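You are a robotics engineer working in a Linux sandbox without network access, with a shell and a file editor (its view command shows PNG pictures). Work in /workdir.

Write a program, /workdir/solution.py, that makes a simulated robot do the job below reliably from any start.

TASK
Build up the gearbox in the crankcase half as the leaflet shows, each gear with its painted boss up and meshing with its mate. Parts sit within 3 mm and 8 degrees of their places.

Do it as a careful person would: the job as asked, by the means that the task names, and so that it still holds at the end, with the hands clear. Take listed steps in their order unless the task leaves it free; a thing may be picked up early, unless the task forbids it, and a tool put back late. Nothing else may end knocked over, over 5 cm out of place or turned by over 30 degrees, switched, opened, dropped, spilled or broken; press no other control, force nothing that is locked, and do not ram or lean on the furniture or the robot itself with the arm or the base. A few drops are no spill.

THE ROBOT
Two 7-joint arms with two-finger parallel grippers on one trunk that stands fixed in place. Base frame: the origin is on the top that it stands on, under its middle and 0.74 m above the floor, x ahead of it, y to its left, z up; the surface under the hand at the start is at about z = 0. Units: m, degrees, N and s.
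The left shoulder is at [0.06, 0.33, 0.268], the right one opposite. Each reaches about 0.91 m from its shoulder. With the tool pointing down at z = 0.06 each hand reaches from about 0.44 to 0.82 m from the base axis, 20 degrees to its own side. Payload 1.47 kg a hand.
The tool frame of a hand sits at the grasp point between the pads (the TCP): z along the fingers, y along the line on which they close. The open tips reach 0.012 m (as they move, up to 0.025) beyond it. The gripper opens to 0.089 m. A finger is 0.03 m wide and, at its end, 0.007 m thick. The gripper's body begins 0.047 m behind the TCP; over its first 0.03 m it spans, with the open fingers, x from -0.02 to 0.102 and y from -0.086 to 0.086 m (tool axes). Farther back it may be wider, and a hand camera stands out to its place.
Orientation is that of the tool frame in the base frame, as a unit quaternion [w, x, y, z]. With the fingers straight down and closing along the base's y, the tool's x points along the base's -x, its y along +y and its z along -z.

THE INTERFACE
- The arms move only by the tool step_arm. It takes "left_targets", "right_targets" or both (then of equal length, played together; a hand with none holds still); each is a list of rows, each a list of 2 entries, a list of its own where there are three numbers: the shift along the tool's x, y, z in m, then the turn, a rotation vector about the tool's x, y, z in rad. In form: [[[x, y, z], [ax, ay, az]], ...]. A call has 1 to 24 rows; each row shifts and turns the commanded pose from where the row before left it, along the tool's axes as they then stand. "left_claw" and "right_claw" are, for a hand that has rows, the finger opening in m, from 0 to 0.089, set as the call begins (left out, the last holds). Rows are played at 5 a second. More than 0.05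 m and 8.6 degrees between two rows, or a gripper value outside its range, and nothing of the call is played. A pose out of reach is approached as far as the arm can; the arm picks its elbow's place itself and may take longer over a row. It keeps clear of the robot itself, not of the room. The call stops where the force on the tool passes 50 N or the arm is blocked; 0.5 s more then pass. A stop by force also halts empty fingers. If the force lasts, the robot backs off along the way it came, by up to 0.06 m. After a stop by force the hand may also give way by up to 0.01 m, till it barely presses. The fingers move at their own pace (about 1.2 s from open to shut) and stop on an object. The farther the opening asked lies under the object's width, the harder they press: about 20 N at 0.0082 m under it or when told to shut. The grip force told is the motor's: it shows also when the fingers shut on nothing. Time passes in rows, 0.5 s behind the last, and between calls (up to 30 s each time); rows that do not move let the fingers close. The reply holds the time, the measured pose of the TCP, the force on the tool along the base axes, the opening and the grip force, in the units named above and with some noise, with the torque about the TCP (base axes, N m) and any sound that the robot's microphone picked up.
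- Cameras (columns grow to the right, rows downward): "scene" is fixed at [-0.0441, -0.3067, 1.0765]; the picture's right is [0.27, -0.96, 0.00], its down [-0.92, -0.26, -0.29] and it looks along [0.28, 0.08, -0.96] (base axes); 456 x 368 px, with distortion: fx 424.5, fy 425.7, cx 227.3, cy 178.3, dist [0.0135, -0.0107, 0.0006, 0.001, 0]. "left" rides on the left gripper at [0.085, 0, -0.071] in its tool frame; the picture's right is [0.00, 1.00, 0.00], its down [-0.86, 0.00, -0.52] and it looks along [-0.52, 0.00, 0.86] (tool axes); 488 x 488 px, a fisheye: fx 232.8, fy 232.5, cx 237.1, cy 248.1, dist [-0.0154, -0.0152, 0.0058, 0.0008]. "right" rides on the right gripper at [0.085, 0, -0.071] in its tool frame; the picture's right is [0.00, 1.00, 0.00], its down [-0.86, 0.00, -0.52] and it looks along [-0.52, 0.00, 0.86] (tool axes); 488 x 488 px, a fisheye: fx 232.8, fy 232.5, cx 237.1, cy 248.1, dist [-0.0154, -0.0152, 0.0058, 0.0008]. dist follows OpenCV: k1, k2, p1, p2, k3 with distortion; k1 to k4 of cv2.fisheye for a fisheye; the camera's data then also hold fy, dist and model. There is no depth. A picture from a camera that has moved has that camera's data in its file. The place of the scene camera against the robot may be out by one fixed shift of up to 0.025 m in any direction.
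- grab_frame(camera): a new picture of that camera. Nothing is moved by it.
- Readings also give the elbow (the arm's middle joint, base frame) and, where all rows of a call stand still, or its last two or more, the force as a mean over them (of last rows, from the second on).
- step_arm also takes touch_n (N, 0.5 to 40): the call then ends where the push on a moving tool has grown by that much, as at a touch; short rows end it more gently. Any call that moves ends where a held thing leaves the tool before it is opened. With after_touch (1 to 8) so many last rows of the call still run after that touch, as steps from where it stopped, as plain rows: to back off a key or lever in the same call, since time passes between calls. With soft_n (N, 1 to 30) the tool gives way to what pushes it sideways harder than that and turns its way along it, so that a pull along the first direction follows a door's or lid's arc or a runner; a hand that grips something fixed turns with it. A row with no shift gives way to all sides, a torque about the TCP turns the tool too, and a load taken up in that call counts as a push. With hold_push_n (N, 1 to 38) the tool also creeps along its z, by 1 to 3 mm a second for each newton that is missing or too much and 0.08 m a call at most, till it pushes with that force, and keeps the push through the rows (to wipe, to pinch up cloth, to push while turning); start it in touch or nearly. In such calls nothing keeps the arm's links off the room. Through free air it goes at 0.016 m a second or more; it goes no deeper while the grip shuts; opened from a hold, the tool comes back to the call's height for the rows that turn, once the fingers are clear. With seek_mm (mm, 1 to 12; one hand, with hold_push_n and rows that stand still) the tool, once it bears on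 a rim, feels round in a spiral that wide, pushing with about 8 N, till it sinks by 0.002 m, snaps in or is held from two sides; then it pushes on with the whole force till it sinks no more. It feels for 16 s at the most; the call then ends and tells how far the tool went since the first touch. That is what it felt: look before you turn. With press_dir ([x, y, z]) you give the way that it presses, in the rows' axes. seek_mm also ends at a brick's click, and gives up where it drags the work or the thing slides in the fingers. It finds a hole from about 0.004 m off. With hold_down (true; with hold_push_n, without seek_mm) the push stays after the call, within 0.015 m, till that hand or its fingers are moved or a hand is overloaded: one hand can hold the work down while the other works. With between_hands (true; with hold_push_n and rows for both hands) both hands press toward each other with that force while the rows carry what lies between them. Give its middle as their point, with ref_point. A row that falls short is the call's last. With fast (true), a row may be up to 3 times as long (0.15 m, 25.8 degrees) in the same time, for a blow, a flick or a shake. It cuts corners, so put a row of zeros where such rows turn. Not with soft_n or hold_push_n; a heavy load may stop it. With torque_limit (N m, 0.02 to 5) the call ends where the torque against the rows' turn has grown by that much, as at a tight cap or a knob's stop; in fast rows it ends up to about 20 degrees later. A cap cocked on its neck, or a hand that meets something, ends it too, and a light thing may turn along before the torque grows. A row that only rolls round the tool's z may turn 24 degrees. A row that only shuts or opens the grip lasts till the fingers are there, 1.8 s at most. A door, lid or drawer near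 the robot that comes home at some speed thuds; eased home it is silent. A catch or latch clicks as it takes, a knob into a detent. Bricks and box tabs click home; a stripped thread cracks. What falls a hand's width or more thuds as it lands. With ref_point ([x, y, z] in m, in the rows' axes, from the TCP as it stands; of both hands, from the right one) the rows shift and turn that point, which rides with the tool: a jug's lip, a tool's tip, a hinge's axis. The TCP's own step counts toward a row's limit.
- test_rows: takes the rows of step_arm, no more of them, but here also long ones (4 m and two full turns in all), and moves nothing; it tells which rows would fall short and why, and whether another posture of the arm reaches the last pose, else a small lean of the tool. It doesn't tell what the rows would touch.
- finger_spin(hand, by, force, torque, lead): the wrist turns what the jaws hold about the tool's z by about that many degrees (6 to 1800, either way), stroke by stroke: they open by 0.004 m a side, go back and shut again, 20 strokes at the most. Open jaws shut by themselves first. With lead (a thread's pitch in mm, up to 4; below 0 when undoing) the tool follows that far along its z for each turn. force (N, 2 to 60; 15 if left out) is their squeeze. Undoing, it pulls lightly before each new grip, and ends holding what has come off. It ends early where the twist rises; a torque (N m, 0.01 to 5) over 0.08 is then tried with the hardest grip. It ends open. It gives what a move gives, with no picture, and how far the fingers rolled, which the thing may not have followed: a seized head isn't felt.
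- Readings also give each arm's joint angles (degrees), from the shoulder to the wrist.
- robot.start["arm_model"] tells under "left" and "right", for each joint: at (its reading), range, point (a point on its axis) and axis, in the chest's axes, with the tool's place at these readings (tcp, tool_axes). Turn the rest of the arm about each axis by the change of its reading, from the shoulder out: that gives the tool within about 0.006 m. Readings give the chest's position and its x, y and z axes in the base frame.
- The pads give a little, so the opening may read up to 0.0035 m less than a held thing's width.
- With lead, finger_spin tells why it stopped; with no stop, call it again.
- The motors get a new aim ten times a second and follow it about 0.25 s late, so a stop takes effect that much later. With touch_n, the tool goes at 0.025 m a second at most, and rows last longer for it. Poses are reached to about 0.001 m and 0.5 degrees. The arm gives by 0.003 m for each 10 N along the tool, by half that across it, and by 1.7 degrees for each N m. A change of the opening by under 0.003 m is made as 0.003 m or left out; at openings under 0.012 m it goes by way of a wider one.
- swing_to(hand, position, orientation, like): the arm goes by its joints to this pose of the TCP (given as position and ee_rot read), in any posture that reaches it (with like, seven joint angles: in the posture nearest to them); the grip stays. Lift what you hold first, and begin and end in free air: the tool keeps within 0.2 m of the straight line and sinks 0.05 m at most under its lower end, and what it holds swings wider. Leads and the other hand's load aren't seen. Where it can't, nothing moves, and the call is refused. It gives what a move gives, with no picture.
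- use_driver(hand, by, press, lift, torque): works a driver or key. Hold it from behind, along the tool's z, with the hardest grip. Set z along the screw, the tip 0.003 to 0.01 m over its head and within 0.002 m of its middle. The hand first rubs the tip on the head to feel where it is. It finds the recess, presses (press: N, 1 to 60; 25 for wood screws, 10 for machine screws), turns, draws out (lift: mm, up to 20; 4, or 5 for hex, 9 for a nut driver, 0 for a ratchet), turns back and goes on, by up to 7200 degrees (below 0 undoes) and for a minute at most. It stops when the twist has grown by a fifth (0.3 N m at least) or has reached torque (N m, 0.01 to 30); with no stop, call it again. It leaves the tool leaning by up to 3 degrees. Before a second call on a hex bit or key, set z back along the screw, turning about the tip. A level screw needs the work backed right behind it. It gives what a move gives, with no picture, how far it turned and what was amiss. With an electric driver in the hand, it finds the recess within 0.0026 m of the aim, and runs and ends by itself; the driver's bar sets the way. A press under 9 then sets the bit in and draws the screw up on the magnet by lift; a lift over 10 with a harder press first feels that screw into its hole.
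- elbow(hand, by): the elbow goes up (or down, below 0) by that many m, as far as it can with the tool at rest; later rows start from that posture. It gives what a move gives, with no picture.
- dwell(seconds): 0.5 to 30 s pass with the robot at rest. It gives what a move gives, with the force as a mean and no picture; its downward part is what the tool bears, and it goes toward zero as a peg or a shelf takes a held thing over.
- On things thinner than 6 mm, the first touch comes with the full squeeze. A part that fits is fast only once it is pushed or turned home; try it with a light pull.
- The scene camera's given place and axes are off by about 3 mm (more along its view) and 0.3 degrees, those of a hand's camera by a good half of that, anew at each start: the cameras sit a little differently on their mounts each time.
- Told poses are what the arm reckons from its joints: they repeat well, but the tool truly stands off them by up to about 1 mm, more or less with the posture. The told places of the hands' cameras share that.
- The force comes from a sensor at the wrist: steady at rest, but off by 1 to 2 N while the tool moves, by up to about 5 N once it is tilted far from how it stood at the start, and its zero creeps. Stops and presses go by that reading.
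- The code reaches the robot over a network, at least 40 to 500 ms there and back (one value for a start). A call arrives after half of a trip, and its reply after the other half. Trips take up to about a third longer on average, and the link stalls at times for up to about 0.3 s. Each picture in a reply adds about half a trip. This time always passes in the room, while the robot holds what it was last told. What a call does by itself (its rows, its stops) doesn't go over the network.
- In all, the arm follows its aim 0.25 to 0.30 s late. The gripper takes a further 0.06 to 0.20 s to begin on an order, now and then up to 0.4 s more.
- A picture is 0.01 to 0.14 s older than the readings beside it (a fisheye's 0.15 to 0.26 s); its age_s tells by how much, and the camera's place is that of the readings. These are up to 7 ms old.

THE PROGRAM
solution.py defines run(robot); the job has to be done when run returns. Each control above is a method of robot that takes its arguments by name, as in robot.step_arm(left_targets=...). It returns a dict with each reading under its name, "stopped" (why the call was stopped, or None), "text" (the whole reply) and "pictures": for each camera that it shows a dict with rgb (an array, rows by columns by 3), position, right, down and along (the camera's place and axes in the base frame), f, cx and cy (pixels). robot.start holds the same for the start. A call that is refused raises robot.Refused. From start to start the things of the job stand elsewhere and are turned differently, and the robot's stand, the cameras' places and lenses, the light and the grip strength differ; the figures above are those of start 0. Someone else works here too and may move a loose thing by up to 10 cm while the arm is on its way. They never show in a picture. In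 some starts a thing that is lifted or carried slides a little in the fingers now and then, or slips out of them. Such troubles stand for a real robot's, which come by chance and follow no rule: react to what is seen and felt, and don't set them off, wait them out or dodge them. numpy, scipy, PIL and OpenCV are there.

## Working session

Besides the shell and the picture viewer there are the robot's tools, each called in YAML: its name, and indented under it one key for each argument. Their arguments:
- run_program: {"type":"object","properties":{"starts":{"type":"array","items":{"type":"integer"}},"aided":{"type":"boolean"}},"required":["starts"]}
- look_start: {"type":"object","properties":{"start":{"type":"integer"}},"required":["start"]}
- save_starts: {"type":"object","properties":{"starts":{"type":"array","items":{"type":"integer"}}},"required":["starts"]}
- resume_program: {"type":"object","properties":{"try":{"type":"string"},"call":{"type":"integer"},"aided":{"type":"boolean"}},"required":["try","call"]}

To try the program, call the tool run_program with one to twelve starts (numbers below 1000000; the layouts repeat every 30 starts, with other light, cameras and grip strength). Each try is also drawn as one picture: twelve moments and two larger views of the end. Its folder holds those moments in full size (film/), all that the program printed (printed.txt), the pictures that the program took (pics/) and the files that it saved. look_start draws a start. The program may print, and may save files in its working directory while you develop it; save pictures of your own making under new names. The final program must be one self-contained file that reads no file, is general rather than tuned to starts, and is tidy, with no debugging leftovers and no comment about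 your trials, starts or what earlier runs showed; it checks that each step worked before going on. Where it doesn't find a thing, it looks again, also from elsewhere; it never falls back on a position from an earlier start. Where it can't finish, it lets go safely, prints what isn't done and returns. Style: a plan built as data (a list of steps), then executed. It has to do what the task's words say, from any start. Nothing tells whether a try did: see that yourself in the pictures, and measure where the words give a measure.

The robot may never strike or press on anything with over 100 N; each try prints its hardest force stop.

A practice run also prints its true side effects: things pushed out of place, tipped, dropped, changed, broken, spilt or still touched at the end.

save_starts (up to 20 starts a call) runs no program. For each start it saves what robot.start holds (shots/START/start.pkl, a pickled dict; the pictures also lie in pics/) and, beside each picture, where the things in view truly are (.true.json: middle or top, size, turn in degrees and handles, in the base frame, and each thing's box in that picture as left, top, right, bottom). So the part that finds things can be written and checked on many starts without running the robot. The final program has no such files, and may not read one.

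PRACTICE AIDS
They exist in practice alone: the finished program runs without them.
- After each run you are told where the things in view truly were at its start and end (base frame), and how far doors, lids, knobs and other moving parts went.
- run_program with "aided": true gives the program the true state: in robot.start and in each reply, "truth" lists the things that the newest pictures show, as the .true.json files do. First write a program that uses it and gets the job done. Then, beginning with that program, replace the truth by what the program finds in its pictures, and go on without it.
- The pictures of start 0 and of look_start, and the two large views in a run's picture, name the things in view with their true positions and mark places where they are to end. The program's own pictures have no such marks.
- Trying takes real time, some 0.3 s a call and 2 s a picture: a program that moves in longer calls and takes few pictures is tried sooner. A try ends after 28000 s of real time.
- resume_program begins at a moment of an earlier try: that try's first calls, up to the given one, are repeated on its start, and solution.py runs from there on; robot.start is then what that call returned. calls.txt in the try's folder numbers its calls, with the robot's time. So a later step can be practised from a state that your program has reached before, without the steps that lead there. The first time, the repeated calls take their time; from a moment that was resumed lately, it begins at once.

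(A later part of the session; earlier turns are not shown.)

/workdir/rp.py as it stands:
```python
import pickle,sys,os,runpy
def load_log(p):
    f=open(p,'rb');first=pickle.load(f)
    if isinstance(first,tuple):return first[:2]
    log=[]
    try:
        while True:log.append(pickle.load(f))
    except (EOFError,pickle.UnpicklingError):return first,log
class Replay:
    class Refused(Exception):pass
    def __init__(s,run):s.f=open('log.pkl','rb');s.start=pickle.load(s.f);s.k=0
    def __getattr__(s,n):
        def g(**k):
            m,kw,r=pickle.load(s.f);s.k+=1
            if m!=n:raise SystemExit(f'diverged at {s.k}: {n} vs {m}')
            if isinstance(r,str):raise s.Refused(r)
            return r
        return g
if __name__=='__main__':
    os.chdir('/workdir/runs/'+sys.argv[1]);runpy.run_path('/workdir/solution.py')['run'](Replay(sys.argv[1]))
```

View /workdir/runs/030_start45/film.png

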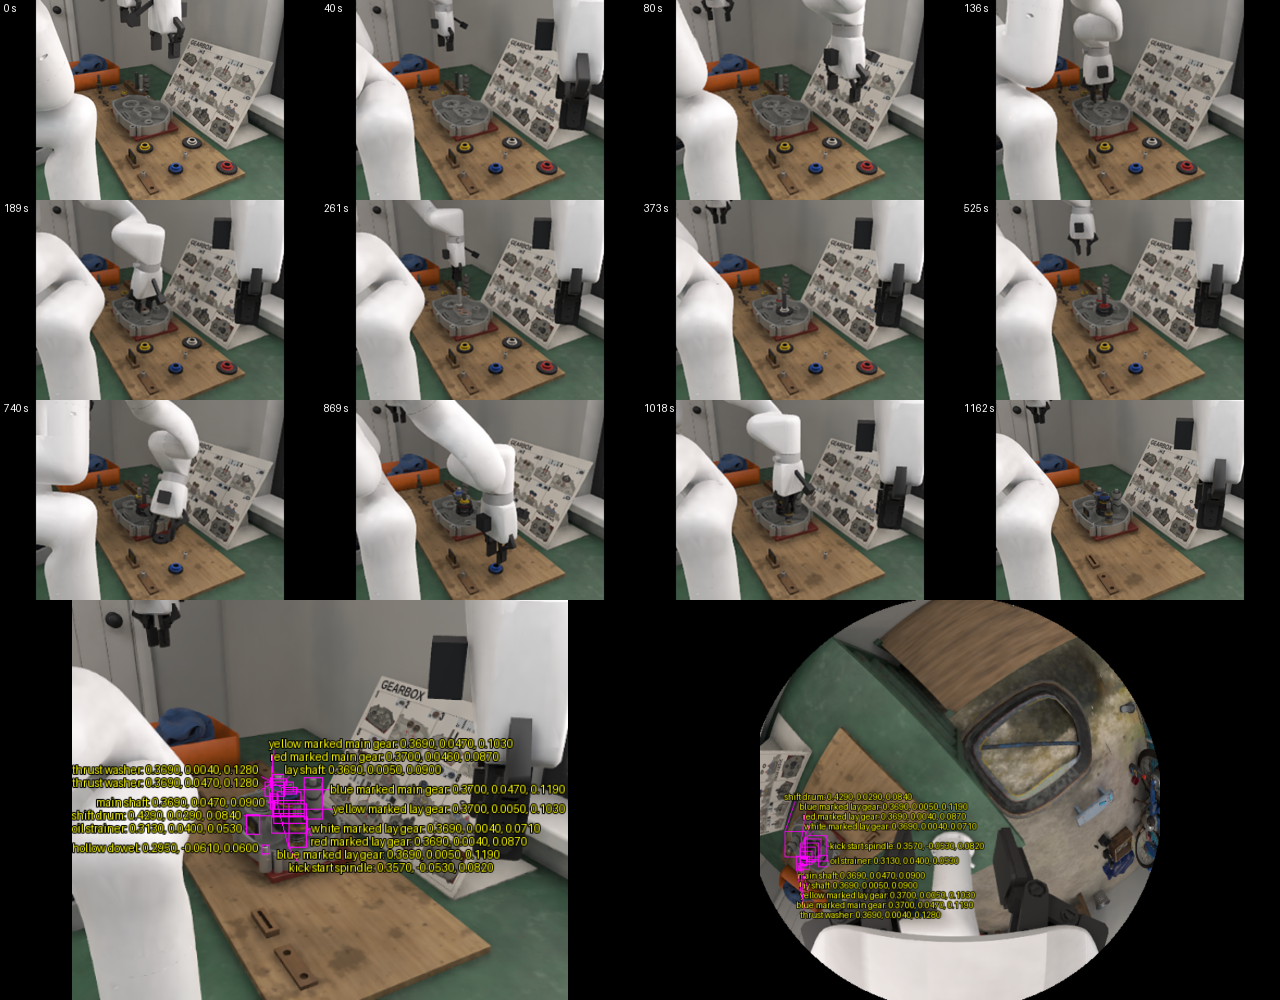

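```bash
cd /workdir; export OMP_NUM_THREADS=1 OPENBLAS_NUM_THREADS=1; python t_moved.py $(ls runs | grep ^030_) 2>&1 | tail -40; for r in runs/030_*; do echo == $r; grep -E '!|REFUSED|test:|snd|>>>|MISSING' $r/trace.txt | cut -c1-170; done
```

```text
030_start44 hollow dowel between 456 463 [ 181. -163.   10.] > [ 295. -111.   98.] tilt 1 ['944 dowel seat right cost 6.8 grip w10,9']
030_start44 hollow dowel between 463 475 [ 295. -111.   98.] > [ 295. -111.   60.] tilt 0 ['944 dowel seat right cost 6.8 grip w10,9']
030_start45 hollow dowel between 422 422 [ 243. -255.   22.] > [ 387. -234.   22.] tilt 0 ['817 blue main gear seat left cost 0.0 gr']
030_start45 hollow dowel between 568 568 [ 387. -234.   22.] > [444. 135.  60.] tilt 0 ['1068 dowel seat right cost 5.0 grip w10,']
030_start45 hollow dowel between 570 578 [ 387. -234.   22.] > [295. -61.  98.] tilt 1 ['1068 dowel seat right cost 5.0 grip w10,']
030_start45 hollow dowel between 578 587 [295. -61.  98.] > [295. -61.  60.] tilt 0 ['1068 dowel seat right cost 5.0 grip w10,']
030_start59 kick start spindle between 320 329 [387. 303.  26.] > [399. 280.  26.] tilt 90 ['600 blue main gear seat left cost 0.2 gr']
030_start81 hollow dowel between 413 421 [ 206. -208.   22.] > [ 295. -162.   99.] tilt 0 ['787 dowel seat right cost 4.4 grip w10,1']
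030_start81 hollow dowel between 421 430 [ 295. -162.   99.] > [ 295. -162.   60.] tilt 0 ['787 dowel seat right cost 4.4 grip w10,1']
== runs/030_start42
    ! 106 stopped in row 8 (left hand): the held thing left the tool; the commanded pose is now the measured one
>>> [107] main shaft: it slipped out of the fingers
    ! 154 stopped in row 6 (right hand): it sank and bears again, or is held from two sides; the commanded pose is now t
>>> [297] blue main gear: it is not where it was
    ! 316 stopped in row 5 (left hand): the held thing left the tool; the commanded pose is now the measured one
>>> [317] blue main gear: it slipped out of the fingers
    ! 444 stopped in row 6 (left hand): the held thing left the tool; the commanded pose is now the measured one
    snd 444 heard: thud
>>> [445] shift drum: it slipped out of the fingers
    ! 563 stopped in row 6 (right hand): it sank and bears again, or is held from two sides; the commanded pose is now t
>>> [572] The gearbox is built up.
>>> [572] sim 1094 cpu 72 mem 280
== runs/030_start43
    test: left hand would fall short: row 8, 14, 15, 16 (row 8: the arm would meet the robot's body; short by 0.021 m and 0.0 degrees; another posture of the arm reaches 
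    test: right hand would fall short: row 10, 11, 12, 13 (row 10: the arm would meet the other arm; short by 0.05 m and 4.0 degrees; another posture of the arm reaches t
    test: left hand would fall short: row 16, 17, 18 (row 16: joint 1 at its end (1 is at the shoulder); short by 0.019 m and 1.0 degrees; another posture of the arm reac
    test: right hand would fall short: row 10, 11, 12, 13 (row 10: the arm would meet the other arm; short by 0.05 m and 4.0 degrees; another posture of the arm reaches t
    ! 95 stopped in row 6 (left hand): it sank and bears again, or is held from two sides; the commanded pose is now th
    ! 372 stopped in row 6 (right hand): it sank and bears again, or is held from two sides; the commanded pose is now t
>>> [450] The gearbox is built up.
>>> [450] sim 971 cpu 53 mem 280
== runs/030_start44
    ! 64 stopped in row 1 (right hand): the held thing left the tool; the commanded pose is now the measured one
    ! 77 stopped in row 5 (left hand): the held thing left the tool; the commanded pose is now the measured one
>>> [78] lay shaft's bearing: it slipped out of the fingers
    test: right hand would fall short: row 4, 5, 6, 7, 8, 9, 10, 11, 12, 13, 14, 15 (row 4: the arm would meet the other arm; short by 0.002 m and 8.0 degrees; another po
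    ! 299 stopped in row 7 (right hand): the held thing left the tool; the commanded pose is now the measured one
    snd 299 heard: thud
>>> [300] blue lay gear: it slipped out of the fingers
>>> [502] The gearbox is built up.
>>> [502] sim 1044 cpu 55 mem 275
== runs/030_start45
    ! 206 stopped in row 5 (right hand): the held thing left the tool; the commanded pose is now the measured one
>>> [207] red lay gear: it slipped out of the fingers
    ! 247 stopped in row 5 (left hand): the held thing left the tool; the commanded pose is now the measured one
>>> [248] yellow main gear: it slipped out of the fingers
    ! 268 stopped in row 4 (left hand): the held thing left the tool; the commanded pose is now the measured one
>>> [269] yellow main gear: it slipped out of the fingers
    ! 311 stopped in row 9 (right hand): the held thing left the tool; the commanded pose is now the measured one
>>> [312] yellow lay gear: it slipped out of the fingers
  [321] locate MISSING yellow lay gear
    test: left hand would fall short: row 20 (row 20: the arm would meet the other arm; short by 0.011 m and 0.0 degrees; no clear posture reaches the last pose from here
    test: left hand would fall short: row 20 (row 20: the arm would meet the other arm; short by 0.011 m and 0.0 degrees; no clear posture reaches the last pose from here
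    test: left hand would fall short: row 19 (row 19: the arm would meet the other arm; short by 0.009 m and 0.0 degrees; no clear posture reaches the last pose from here
>>> [617] The gearbox is built up.
>>> [617] sim 1162 cpu 78 mem 512
== runs/030_start47
>>> [454] The gearbox is built up.
>>> [454] sim 860 cpu 60 mem 274
== runs/030_start48
    ! 231 stopped in row 5 (right hand): the held thing left the tool; the commanded pose is now the measured one
>>> [232] yellow lay gear: it slipped out of the fingers
>>> [487] The gearbox is built up.
>>> [487] sim 925 cpu 60 mem 276
== runs/030_start51
    test: left hand would fall short: row 15, 16 (row 15: joint 1 at its end (1 is at the shoulder); short by 0.047 m and 3.0 degrees; another posture of the arm reaches 
    ! 238 stopped in row 9 (right hand): the held thing left the tool; the commanded pose is now the measured one
    snd 238 heard: thud
>>> [239] yellow lay gear: it slipped out of the fingers
>>> [470] The gearbox is built up.
>>> [470] sim 933 cpu 64 mem 288
== runs/030_start52
>>> [470] The gearbox is built up.
>>> [470] sim 1028 cpu 54 mem 278
== runs/030_start59
>>> [75] lay shaft's bearing: it slipped out of the fingers
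    ! 95 stopped in row 5 (left hand): the held thing left the tool; the commanded pose is now the measured one
>>> [96] lay shaft's bearing: it slipped out of the fingers
>>> [206] red main gear: it lies otherwise than it seemed
    ! 326 stopped in row 10 (left hand): the held thing left the tool; the commanded pose is now the measured one
    snd 326 heard: thud
>>> [327] blue main gear: it slipped out of the fingers
    test: right hand would fall short: row 18 (row 18: the arm would meet the other arm; short by 0.049 m and 0.0 degrees; no clear posture reaches the last pose from her
    test: right hand would fall short: row 20 (row 20: the arm would meet the other arm; short by 0.043 m and 0.0 degrees; another posture of the arm reaches the last pos
    test: right hand would fall short: row 20 (row 20: the arm would meet the other arm; short by 0.049 m and 0.0 degrees; no clear posture reaches the last pose from her
    test: right hand would fall short: row 20 (row 20: the arm would meet the other arm; short by 0.021 m and 0.0 degrees; no clear posture reaches the last pose from her
    test: right hand would fall short: row 21 (row 21: the arm would meet the other arm; short by 0.05 m and 0.0 degrees; no clear posture reaches the last pose from here
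    test: right hand would fall short: row 19, 20 (row 19: the arm would meet the other arm; short by 0.017 m and 8.0 degrees; no clear posture reaches the last pose from
    ! 503 stopped in row 6 (right hand): it sank and bears again, or is held from two sides; the commanded pose is now t
>>> [581] The gearbox is built up.
>>> [581] sim 1051 cpu 89 mem 473
== runs/030_start62
>>> [197] red lay gear: it is not where it was
    ! 434 stopped in row 6 (left hand): it sank and bears again, or is held from two sides; the commanded pose is now th
>>> [517] The gearbox is built up.
>>> [517] sim 936 cpu 60 mem 278
== runs/030_start69
    ! 85 stopped in row 6 (right hand): it sank and bears again, or is held from two sides; the commanded pose is now t
    ! 173 stopped in row 11 (left hand): the held thing left the tool; the commanded pose is now the measured one
    snd 173 heard: thud
>>> [174] red main gear: it slipped out of the fingers
  [192] locate MISSING red main gear
    test: right hand would fall short: row 18 (row 18: the arm would meet the other arm; short by 0.037 m and 0.0 degrees; no clear posture reaches the last pose from her
    ! 282 stopped in row 9 (right hand): the held thing left the tool; the commanded pose is now the measured one
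    snd 282 heard: thud
>>> [283] red lay gear: it slipped out of the fingers
    ! 347 stopped in row 9 (right hand): the held thing left the tool; the commanded pose is now the measured one
    snd 347 heard: thud
>>> [348] yellow lay gear: it slipped out of the fingers
>>> [596] The gearbox is built up.
>>> [596] sim 1169 cpu 110 mem 290
== runs/030_start81
    test: left hand would fall short: row 15, 16 (row 15: joint 1 at its end (1 is at the shoulder); short by 0.052 m and 1.0 degrees; another posture of the arm reaches 
    ! 83 stopped in row 6 (left hand): it sank and bears again, or is held from two sides; the commanded pose is now th
>>> [184] red lay gear: it is not where it was
>>> [464] The gearbox is built up.
>>> [464] sim 888 cpu 68 mem 282
```

```bash
cd /workdir; cat tr.sh; ./tr.sh 030_start44 30 100 | cut -c1-220; sed -n 58,70p runs/030_start44/calls.txt | cut -c1-250
```

```text
#!/bin/bash
# tr.sh run from to
awk -v a=$2 -v b=$3 '{if(match($0,/\[[0-9]+\]/)){k=substr($0,RSTART+1,RLENGTH-2)+0} if(k>=a&&k<=b)print}' /workdir/runs/$1/trace.txt | grep -vE "${4:-\] (mouth|push|tamp)}" | sed 's/  */ /g' | cut -c1-190
 [31] tour right 0.94 [368.45 -3.24 0. ]
 [40] locate 
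== [41] carry t93 bearing seat right cost 1.7 grip w34,3.5,0,15.0,0 at [-140. 105. 18.] lean 0 tilt 0 twist 3>38
 [46] inspect [-0.3 -0.4 0. ] tilt 0.0 score 0.83 0.82 was 0.77 true d[-0.5 -0.6 -0.5] t0
 [49] closed gap 34.8 force 22.2 off [0.1 0.7 0.4]
 [54] held [0.1 0.1 2.2] tilt 0.1 sc 0.68 true d[0.2 0. 0.4] t0
 [57] down left 5.9 F [-0.2 0. -0.4] xy [ 0.3 -0.1]
 ! 64 stopped in row 1 (right hand): the held thing left the tool; the commanded pose is now the measured one
 [66] seat rise -1 sc 0.66 at0 0.66 share 0.55 true d[-0.5 -0.2 -0.5] t0
== [68] carry t163 bearing seat left cost 2.3 grip w34,3.5,0,15.0,0 at [-165. 183. 18.] lean 0 tilt 0 twist 3>-34
 [73] inspect [-0.1 0.3 -0. ] tilt 0.0 score 0.85 0.86 was 0.73 true d[-0.4 -0.2 -0.5] t0
 [76] closed gap 34.8 force 22.0 off [ 0.5 -0.2 0.8]
 ! 77 stopped in row 5 (left hand): the held thing left the tool; the commanded pose is now the measured one
>>> [78] lay shaft's bearing: it slipped out of the fingers
 [91] locate bearing 0.80 [203. 180. 17.] t0 true d[-0.5 -0.8 -0.5] t0
 test: right hand would fall short: row 4, 5, 6, 7, 8, 9, 10, 11, 12, 13, 14, 15 (row 4: the arm would meet the other arm; short by 0.002 m and 8.0 degrees; another posture of the arm reache
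== [96] carry t229 bearing seat left cost 2.7 grip w34,3.5,0,15.0,0 at [-166. 183. 17.] lean 0 tilt 0 twist -2>-34
 [100] inspect [ 0.7 0.6 -0. ] tilt 0.0 score 0.83 0.85 was 0.80 true d[ 0.3 -0.2 -0.5] t0
58 142.5 s step_arm
59 144.8 s step_arm
60 146.2 s step_arm
61 148.4 s step_arm
62 150.8 s step_arm
63 152.9 s step_arm
64 154.1 s step_arm
65 155.9 s step_arm
66 156.2 s grab_frame
67 163.4 s step_arm
68 163.7 s test_rows
69 169.4 s step_arm
70 171.1 s step_arm
```

```bash
cd /workdir; cat src/40_arm.py src/70_bench.py
```

```text
# ---------------------------------------------------------------- arms

STILL = [[0, 0, 0], [0, 0, 0]]
CRUISE = 240


def straight(start, goal, stride=40.0):
    """Poses along a straight line."""
    rotation = turn_of(goal.axes @ start.axes.T)
    count = int(np.ceil(max(norm(goal.at - start.at) / stride, norm(rotation) / 8, 1)))
    return [Pose(start.at + t * (goal.at - start.at), turn(rotation, t) @ start.axes)
            for t in np.arange(1, count + 1) / count]


def at_height(pose, height):
    return pose.shifted((height - pose.at[2]) * UP)


class Arm:
    """One arm with its gripper and its camera. While it holds a part, it knows of that carry."""

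    def __init__(self, robot, side):
        self.robot, self.side = robot, side
        self.sign = 1 if side == "left" else -1
        self.reading = robot.start
        self.shoulder = 1000 * (np.array(robot.start["chest position"]) + robot.start["arm_model"][side]["point"][0])
        self.rest = upright_tool(self.shoulder + (230, self.sign * 200, 62), self.sign * 40)
        self.mount, self.white = np.zeros(9), np.ones(3)
        self.other = self.carry = None

    def read(self, name):
        return np.array(self.reading[f"{self.side}_{name}"], float)

    @property
    def tool(self):
        w, x, y, z = self.read("ee_rot")
        return Pose(1000 * self.read("position"), Rotation.from_quat([x, y, z, w]).as_matrix())

    @property
    def gap(self):
        return 1000 * float(self.read("finger_gap"))

    def pinches(self, width):
        return self.read("finger_force") > 5 and abs(self.gap - width) < 2.5

    def wrist(self, tool):
        """Where the wrist stands from the shoulder, seen from above."""
        return (tool.along(-WRIST) - self.shoulder) * (1, 1, 0)

    def twist(self, tool):
        """How far the camera stands from the side that faces away from the shoulder: about the last joint's angle."""
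        return wrap(lean_and_side(tool.axes)[1] - azimuth(self.wrist(tool)))

    def apart(self, tool):
        """How far the wrist, the camera and the fingers stay from the other arm's shoulder, seen from above."""
        spots = np.array([tool.along(-WRIST), tool(CAMERA_IN_TOOL), tool.at])
        return (norm((spots - self.other.shoulder)[:, :2]) - (60, 25, 65)).min()

    def strain(self, tool):
        """A cost for a pose that grows toward the ends of the arm's reach."""
        reach, lean, apart = norm(self.wrist(tool)), between(tool.axis, -UP), self.apart(tool)
        if not 172 < reach < 705 or lean > 100 or apart < 115:
            return np.inf
        return (self.twist(tool) / 130) ** 4 + (lean / 60) ** 2 + ((reach - 430) / 240) ** 6 + (135 / apart) ** 6

    def sweep(self, start, goal, twist=None):
        """Poses at one height that take the wrist round the shoulder, and keep the last joint in its range."""
        (lean, side), (goal_lean, _) = lean_and_side(start.axes), lean_and_side(goal.axes)
        near, far = self.wrist(start), self.wrist(goal)
        pan, tilt = wrap(azimuth(far) - azimuth(near)), norm(goal_lean - lean)
        roll = self.twist(goal) - (self.twist(start) if twist is None else twist) + pan
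        far = turn(UP, -pan) @ far
        length = np.hypot(norm(far - near), np.radians(pan) * max(norm(near), norm(far))) + np.radians(tilt) * WRIST
        count = int(np.ceil(max(length / 42, (abs(roll) + tilt) / 8, 1)))
        poses = []
        for t in np.arange(1, count + 1) / count:
            axes = turn(lean + t * (goal_lean - lean)) @ upright_tool(near, side + t * roll).axes
            wrist = self.shoulder + turn(UP, t * pan) @ (near + t * (far - near))
            poses.append(at_height(Pose(wrist + WRIST * axes[:, 2], axes), goal.at[2]))
        return poses

    def sweep_on(self, start, goal):
        """A sweep that begins with the last joint as it now stands."""
        twist, joint = self.twist(start), self.sign * self.read("joint angles")[6]
        return self.sweep(start, goal, twist + 360 * round((joint - twist) / 360))

    def rows(self, poses):
        steps = [a.inverse() * b for a, b in zip([self.tool] + poses, poses)]
        return [[(step.at / 1000).tolist(), np.radians(turn_of(step.axes)).tolist()] for step in steps]

    def reaches(self, poses):
        """Whether the arm would follow a path, from its present posture."""
        try:
            rows = self.rows(poses[::-len(poses) // 24][::-1])
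            return f"{self.side} hand would fall short" not in self.robot.test_rows(**{f"{self.side}_targets": rows})
        except self.robot.Refused:
            return False

    def can_visit(self, *stops):
        """Whether the arm would get to some poses in turn, going up, across and down to each."""
        path = [self.tool]
        for stop in stops:
            ends = [at_height(end, max(CRUISE, min(path[-1].at[2], stop.at[2]))) for end in (path[-1], stop)]
            across = (self.sweep if len(path) > 1 else self.sweep_on)(*ends)
            path += [ends[0], *across[::-len(across) * len(stops) // 18][::-1], stop]
        return self.reaches(path[1:])

    def order(self, control, **arguments):
        """Works one of the robot's controls, and tells why it was stopped, if it was."""
        try:
            self.reading = self.other.reading = control(**arguments)
        except self.robot.Refused as refusal:
            raise Setback(f"the {self.side} arm refused: {refusal}") from refusal
        return self.reading["stopped"]

    def play(self, rows, opening=None, **options):
        if opening is not None:
            options[f"{self.side}_claw"] = float(np.clip(opening, 0, WIDE_OPEN)) / 1000
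        for first in range(0, len(rows), 24):
            if stopped := self.order(self.robot.step_arm, **{f"{self.side}_targets": rows[first:first + 24]}, **options):
                return stopped
        return None

    def move(self, goal, stride=40.0, **options):
        return self.play(self.rows(straight(self.tool, goal, stride)), **options)

    def set_fingers(self, opening):
        self.play([STILL] * 3, opening)

    def press(self, force, poses=(), **options):
        """Pushes straight down, standing still or going through some poses."""
        rows = self.rows(list(poses)) or [STILL] * 6
        return self.play(rows, hold_push_n=force, press_dir=(-UP @ self.tool.axes).tolist(), **options)

    def raise_elbow(self):
        """Lifts the elbow: sagged to one side, it drives the shoulder's joints to their ends."""
        self.order(self.robot.elbow, hand=self.side, by=0.3)

    def unwind(self):
        """Goes by the joints to the rest pose, in an easy posture, setting out from any height that allows it."""
        x, y, z, w = Rotation.from_matrix(self.rest.axes).as_quat().tolist()
        for height in 380, 310, 250:
            self.move(at_height(self.tool, height))
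            with suppress(Setback):
                return self.order(self.robot.swing_to, hand=self.side, orientation=[w, x, y, z],
                                  position=(at_height(self.rest, 380).at / 1000).tolist(),
                                  like=[40 * self.sign, -25, 0, 135, 0, 55, 0])
        raise Setback(f"the {self.side} arm finds no way back")

    def view_of(self, reply):
        return View(reply["pictures"][self.side], self.tool, self.gap, self.mount.copy(), self.white)

    def look(self):
        return self.view_of(self.robot.grab_frame(camera=self.side))


# ---------------------------------------------------------------- the bench: what is known of it, and moving over it

TALLEST_LOOSE = 120
LOOK_HEIGHT = 215
MOST_PROUD = 25
SEATED = 0.44


class Bench:
    """The room and the parts as far as they are known, and the arms that move among them."""

    def __init__(self, robot):
        self.robot = robot
        self.arms = [Arm(robot, side) for side in ("left", "right")]
        self.arms[1].other, self.arms[0].other = self.arms
        self.parts = [Part(step.shape) for step in PLAN]
        self.body = robot_solids([arm.shoulder for arm in self.arms])
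        self.room = self.body
        self.case = None
        self.firsts = {}
        self.doubted = set()

    def solids(self, *but, berth=0.0):
        """The room and the parts but some, with a berth round the loose ones."""
        return self.room + [part.solid.grown(berth) if berth and not part.seated else part.solid
                            for part in self.parts if part.pose and part not in but]

    def loose(self, shape=None):
        return [part for part in self.parts if part.pose and not part.seated and shape in (None, part.shape)]

    def route(self, arm, goal):
        """Poses that lead up, across as low as is safe, and down to a goal, with room for a load to have slid."""
        start, carry, points = arm.tool, arm.carry, hand_points(round(arm.gap + PLAY))
        if carry:
            load = carry.held(carry.part.shape.halo)
            points = np.concatenate([points, load, load - 15 * UP @ start.axes])
        solids = [solid for solid in self.solids(carry and carry.part) if solid not in self.body]
        solids += [hand_solid(arm.other.tool, arm.other.gap)] if arm.other.carry else []
        floor = TALLEST_LOOSE + 12 if norm((goal.at - start.at)[:2]) > 45 else 0
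        for top in np.median([start.at[2], goal.at[2], CRUISE]) + np.arange(0, 300, 15):
            ends = at_height(start, top), at_height(goal, top)
            across = [ends[0]] + arm.sweep_on(*ends)
            passed = [pose for a, b in zip(across, across[1:]) for pose in straight(a, b, 20)]
            if (min(pose(points)[:, 2].min() for pose in passed) > floor
                    and gaps_along(solids, points, passed, 14).min() >= 14):
                break
        return straight(start, ends[0]) + across[1:] + straight(ends[1], goal)

    def make_way(self, arm):
        """Gets an arm ready to move, and the other one out of its way unless it holds something."""
        other = arm.other
        if not other.carry and norm(other.tool.at - other.rest.at) > 30:
            other.play(other.rows(self.route(other, other.rest)))
        if abs(arm.read("joint angles")[2]) > 30 and between(arm.tool.axis, -UP) < 35:
            arm.raise_elbow()

    def can_reach(self, carry):
        self.make_way(carry.arm)
        return carry.arm.can_visit(carry.pick, carry.place)

    def travel(self, arm, goal, opening=None, leeway=5):
        """Brings a hand to rest at a pose in free air, to within a leeway in mm and in degrees."""
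        self.make_way(arm)
        for remedy in None, arm.raise_elbow, arm.unwind:
            if remedy:
                remedy()
            route = self.route(arm, goal)
            if arm.carry and not arm.reaches(route):
                continue
            stopped = arm.play(arm.rows(route) + [STILL] * 2, opening)
            if arm.carry:
                arm.carry.check()
            if stopped:
                raise Setback(f"the {arm.side} arm was stopped: {stopped}")
            if max(norm(arm.tool.at - goal.at), norm(turn_of(arm.tool.axes.T @ goal.axes))) < leeway:
                return
        raise Setback(f"the {arm.side} arm falls short")

    def stand(self, arm, at, side):
        """The nearest pose to an upright one that the arm takes with ease, clear of all things."""
        out = (at - arm.shoulder) * (1, 1, 0)
        at = at + unit(out) * (np.clip(norm(out), 215, 660) - norm(out))
        tool = upright_tool(at, azimuth(out) + np.clip(wrap(side - azimuth(out)), -150, 150))
        while arm.apart(tool) < 140 and norm(tool.at - arm.shoulder) > 300:
            tool = tool.shifted(-10 * unit(out))
        while gaps_along(self.solids(), hand_points(round(arm.gap)), [tool], 22).min() < 22:
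            tool = tool.shifted(0.03 * (self.case.at - tool.at) * (1, 1, 0) + 6 * UP)
        return tool

    def view_from(self, arm, at, side):
        self.travel(arm, self.stand(arm, at, side), leeway=70)
        return arm.look()

    def survey(self):
        """Finds the case, calibrates the hands' cameras on it, and finds the parts."""
        views = [arm.view_of(self.robot.start) for arm in self.arms]
        for side in (120, 60, 0):
            self.case, score = spot_case(views)
            self.room = self.body + fixed_solids(self.case)
            tours = [self.tour(arm) for arm in self.arms if score > 0.5]
            if tours and all(tours):
                break
            views = [self.view_from(arm, vec(300, arm.sign * 60, 330), -arm.sign * side) for arm in self.arms]
        else:
            raise Setback("the crankcase is nowhere to be seen")
        views = sum(tours, [])
        hull = self.hull(views)
        self.room = self.body + fixed_solids(self.case)
        built = [solid for solid in self.room if not solid.plain]
        self.room += [large_thing(self.case, footprint) for footprint in hull.footprints()
                      if gaps_to(built, footprint.mean(0)[None, None] + 5 * UP).min() > 5]
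        self.follow(self.locate(hull, views))

    def tour(self, arm):
        """A hand's views of the case and of its side of the bench; none if the case is not where it seemed."""
        views = [self.survey_view(arm, *stand) for stand in SURVEY[arm.side][:4]]
        arm.mount[6:8] = np.mean([view.tool(CAMERA_IN_TOOL) - view.told.at for view in views], 0)[:2]
        case, mount, agreement = fit_case(self.case, views, arm.mount, (2, 0.25), (8, 6, 5, 3, 2, 1.5, 1.5))
        TRACE("tour", arm.side, agreement, case.at)
        if agreement < 0.5:
            return []
        self.case, arm.mount = case, mount
        arm.white = arm.white * white_of(case, [replace(view, mount=mount) for view in views])
        views = [replace(view, mount=mount, white=arm.white) for view in views]
        views += [self.survey_view(arm, *stand) for stand in SURVEY[arm.side][4:]]
        self.firsts[arm] = [replace(view) for view in views if view.tool.at[2] > 180]
        return views

    def survey_view(self, arm, x, y, z, side):
        return self.view_from(arm, self.case(vec(x, y, z)), side + azimuth(self.case.axes[:, 0]))

    def hull(self, views, area=WORK_AREA, levels=LEVELS):
        corners = self.case(corners_of(*area))
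        return Hull(views, corners.min(0), corners.max(0), levels)

    def locate(self, hull, views, caution=0.0):
        over_case = Solid(self.case, vec(-90, -140, 0), vec(105, 135, 200), rim_distance)
        hull.leave_out([solid for solid in self.room if not solid.plain] + [over_case], 3)
        berths = [(shape, self.case * Pose(at, turn(UP, 90))) for shape, at in BERTHS]
        return locate(self.parts, [hull], views, self.room, berths, caution)

    def follow(self, leads):
        """Looks from all round at a few spots where a part that is still missing may have been seen."""
        spots = []
        for shape, spot in leads:
            if (any(part.shape is shape and not part.pose for part in self.parts) and len(spots) < 4
                    and all(norm(spot - other) > 80 for other in spots)):
                spots.append(spot)
                self.search_round(spot)

    def search_round(self, spot):
        """Looks at a spot from all round for the parts that are sought."""
        arm = min(self.arms, key=lambda arm: abs(norm((spot - arm.shoulder)[:2]) - 400))
        sides = azimuth(spot - arm.shoulder) + vec(-130, -45, 45, 130) + CHANCE.uniform(-15, 15)
        views = [self.view_from(arm, vec(*spot[:2], LOOK_HEIGHT) + 20 * heading(side), side) for side in sides]
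        self.review(views, spot)
        x, y, _ = self.case.local(spot)
        self.locate(self.hull(views, (vec(x - 200, y - 200, 0), vec(x + 200, y + 200, TALLEST_LOOSE))), views, 0.2)

    def search_changes(self):
        """Looks for the parts that are sought where the case and the bench no longer look as they did at first."""
        views, changes, sought = [], [], [part for part in self.parts if part.sought]
        for arm, firsts in self.firsts.items():
            for first in firsts:
                self.travel(arm, first.tool, first.gap, leeway=20)
                views.append(arm.look())
                changes.append(views[-1].against(first, CASE_FLOOR))
        over_case = [view for view in changes if norm((view.tool.at - self.case.at)[:2]) < 80]
        hulls = [self.hull(over_case, CASE_AREA, range(CASE_FLOOR - 12, SHAFT_TOP, 6)),
                 self.hull(changes, levels=range(0, CASE_FLOOR + 1, 6))]
        seats = [(step.shape, step.home(self.case)) for step in PLAN]
        casting = [solid for solid in fixed_solids(self.case) if not solid.plain]
        locate(self.parts, hulls, changes, [solid.as_plain() for solid in self.room], seats, 0.2, casting)
        for part in sought:
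            if part.pose and (sights := sights_of(part.shape, part.pose, views, self.solids(part))):
                part.expect(rate(sights, [part.pose])[0])

    def search_all(self):
        """Looks all over the bench for the parts that are sought, from other places each time."""
        views = [self.survey_view(arm, *(stand + CHANCE.uniform(-1, 1, 4) * (40, 40, 0, 40) + (0, 0, 20, 0)))
                 for arm in self.arms for stand in SURVEY[arm.side][3:]]
        self.follow(self.locate(self.hull(views), views, 0.2))

    def review(self, views, spot):
        """Tells whether the loose parts near a spot are where they were; those that are not count as lost."""
        gone = []
        for part in set(self.loose()) - self.doubted:
            if norm((part.middle - spot)[:2]) < 160:
                sights = sights_of(part.shape, part.pose, views, self.solids(part))
                if any(sight.share > 0.6 for sight in sights):
                    _, score = jostle(sights, part.pose, (1.5, 1.5, 1, 1, 1, 1), 3)
                    TRACE("review", part, score)
                    if score < part.bar:
                        gone.append(part)
        for part in gone:
            part.refute()
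        self.doubted.update(gone)
        return not gone

    def case_in(self, view, arm):
        """The case's pose as a view from close by shows it, which takes in the arm's own error there."""
        case, _, agreement = fit_case(self.case, [view], arm.mount, (0.01, 0.001), (2, 1.5, 1.5))
        return case if agreement > 0.1 and norm(case.at - self.case.at) < 3 else self.case

    def look_at_seat(self, step, part):
        """How far over its seat the pictures put a part, and how well they bear that out; in doubt from three sides."""
        wanted, solids = Part(step.shape, step.home(self.case)), self.solids(part)
        arm = min(self.arms, key=lambda arm: norm(arm.tool.at - wanted.middle))
        above, skin = vec(*wanted.middle[:2], wanted.solid.high[2] + 60), wanted.pose(step.shape.skin[:60])
        sides = lean_and_side(arm.tool.axes)[1] + vec(0, 70, -70, 140, -140)
        stands = [self.stand(arm, above + 25 * heading(side), side) for side in sides]
        stands.sort(key=lambda tool: meets(solids, skin, tool(CAMERA_IN_TOOL) - skin).mean()
                    + between(tool.axes[:, 0], arm.tool.axes[:, 0]) / 500
                    + 0.4 * (not step.shape.round) * (tool.axes[:, 0] @ wanted.pose.axes[:, 0]) ** 2)
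        rises, marks, shares = np.arange(-3, MOST_PROUD), [], []
        for tool in stands[:3]:
            self.travel(arm, tool)
            view = arm.look()
            home = step.home(self.case_in(view, arm))
            sight = Sight(step.shape, home, view, solids)
            poses = [home.shifted(vec(x, y, rise)) for rise in rises for x, y in itertools.product((-0.6, 0, 0.6), repeat=2)]
            marks.append(rate([sight], poses).reshape(len(rises), -1).max(1))
            shares.append(sight.share + 0.01)
            scores = np.average(marks, 0, shares)
            TRACE("seat", view, step, part, rises, marks[-1], sight.share)
            if scores.max() > SEATED + 0.06 and rises[scores.argmax()] < 4:
                break
        return rises[scores.argmax()], scores.max()

    def free_places(self, part, axes):
        """A few poses on the board, far from all else, in which a part can rest about in an attitude."""
        x0, x1, y0, y1, top = WOODEN_BLOCKS[0]
        spots = self.case(np.stack(np.meshgrid(np.arange(x0 + 50, x1 - 49, 15), np.arange(y0 + 50, y1 - 49, 15),
                                               [top + 4.0]), -1).reshape(-1, 3))
        room = gaps_to([solid for solid in self.solids() if solid.high[2] > top + 1], spots[:, None], 85).min(1)
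        merit = room - 0.1 * norm(spots - self.case.at) - 0.05 * norm(spots - part.middle)
        left, places = spots[[k for k in np.argsort(-merit) if room[k] > 0.7 * room.max()]], []
        while len(left) and len(places) < 3:
            places.append(rested(part.shape, Pose(left[0] - axes[:, 2] * (1, 1, 0) * part.shape.height / 2, axes), self.room, top))
            left = left[norm(left - left[0]) > 100]
        return places
```

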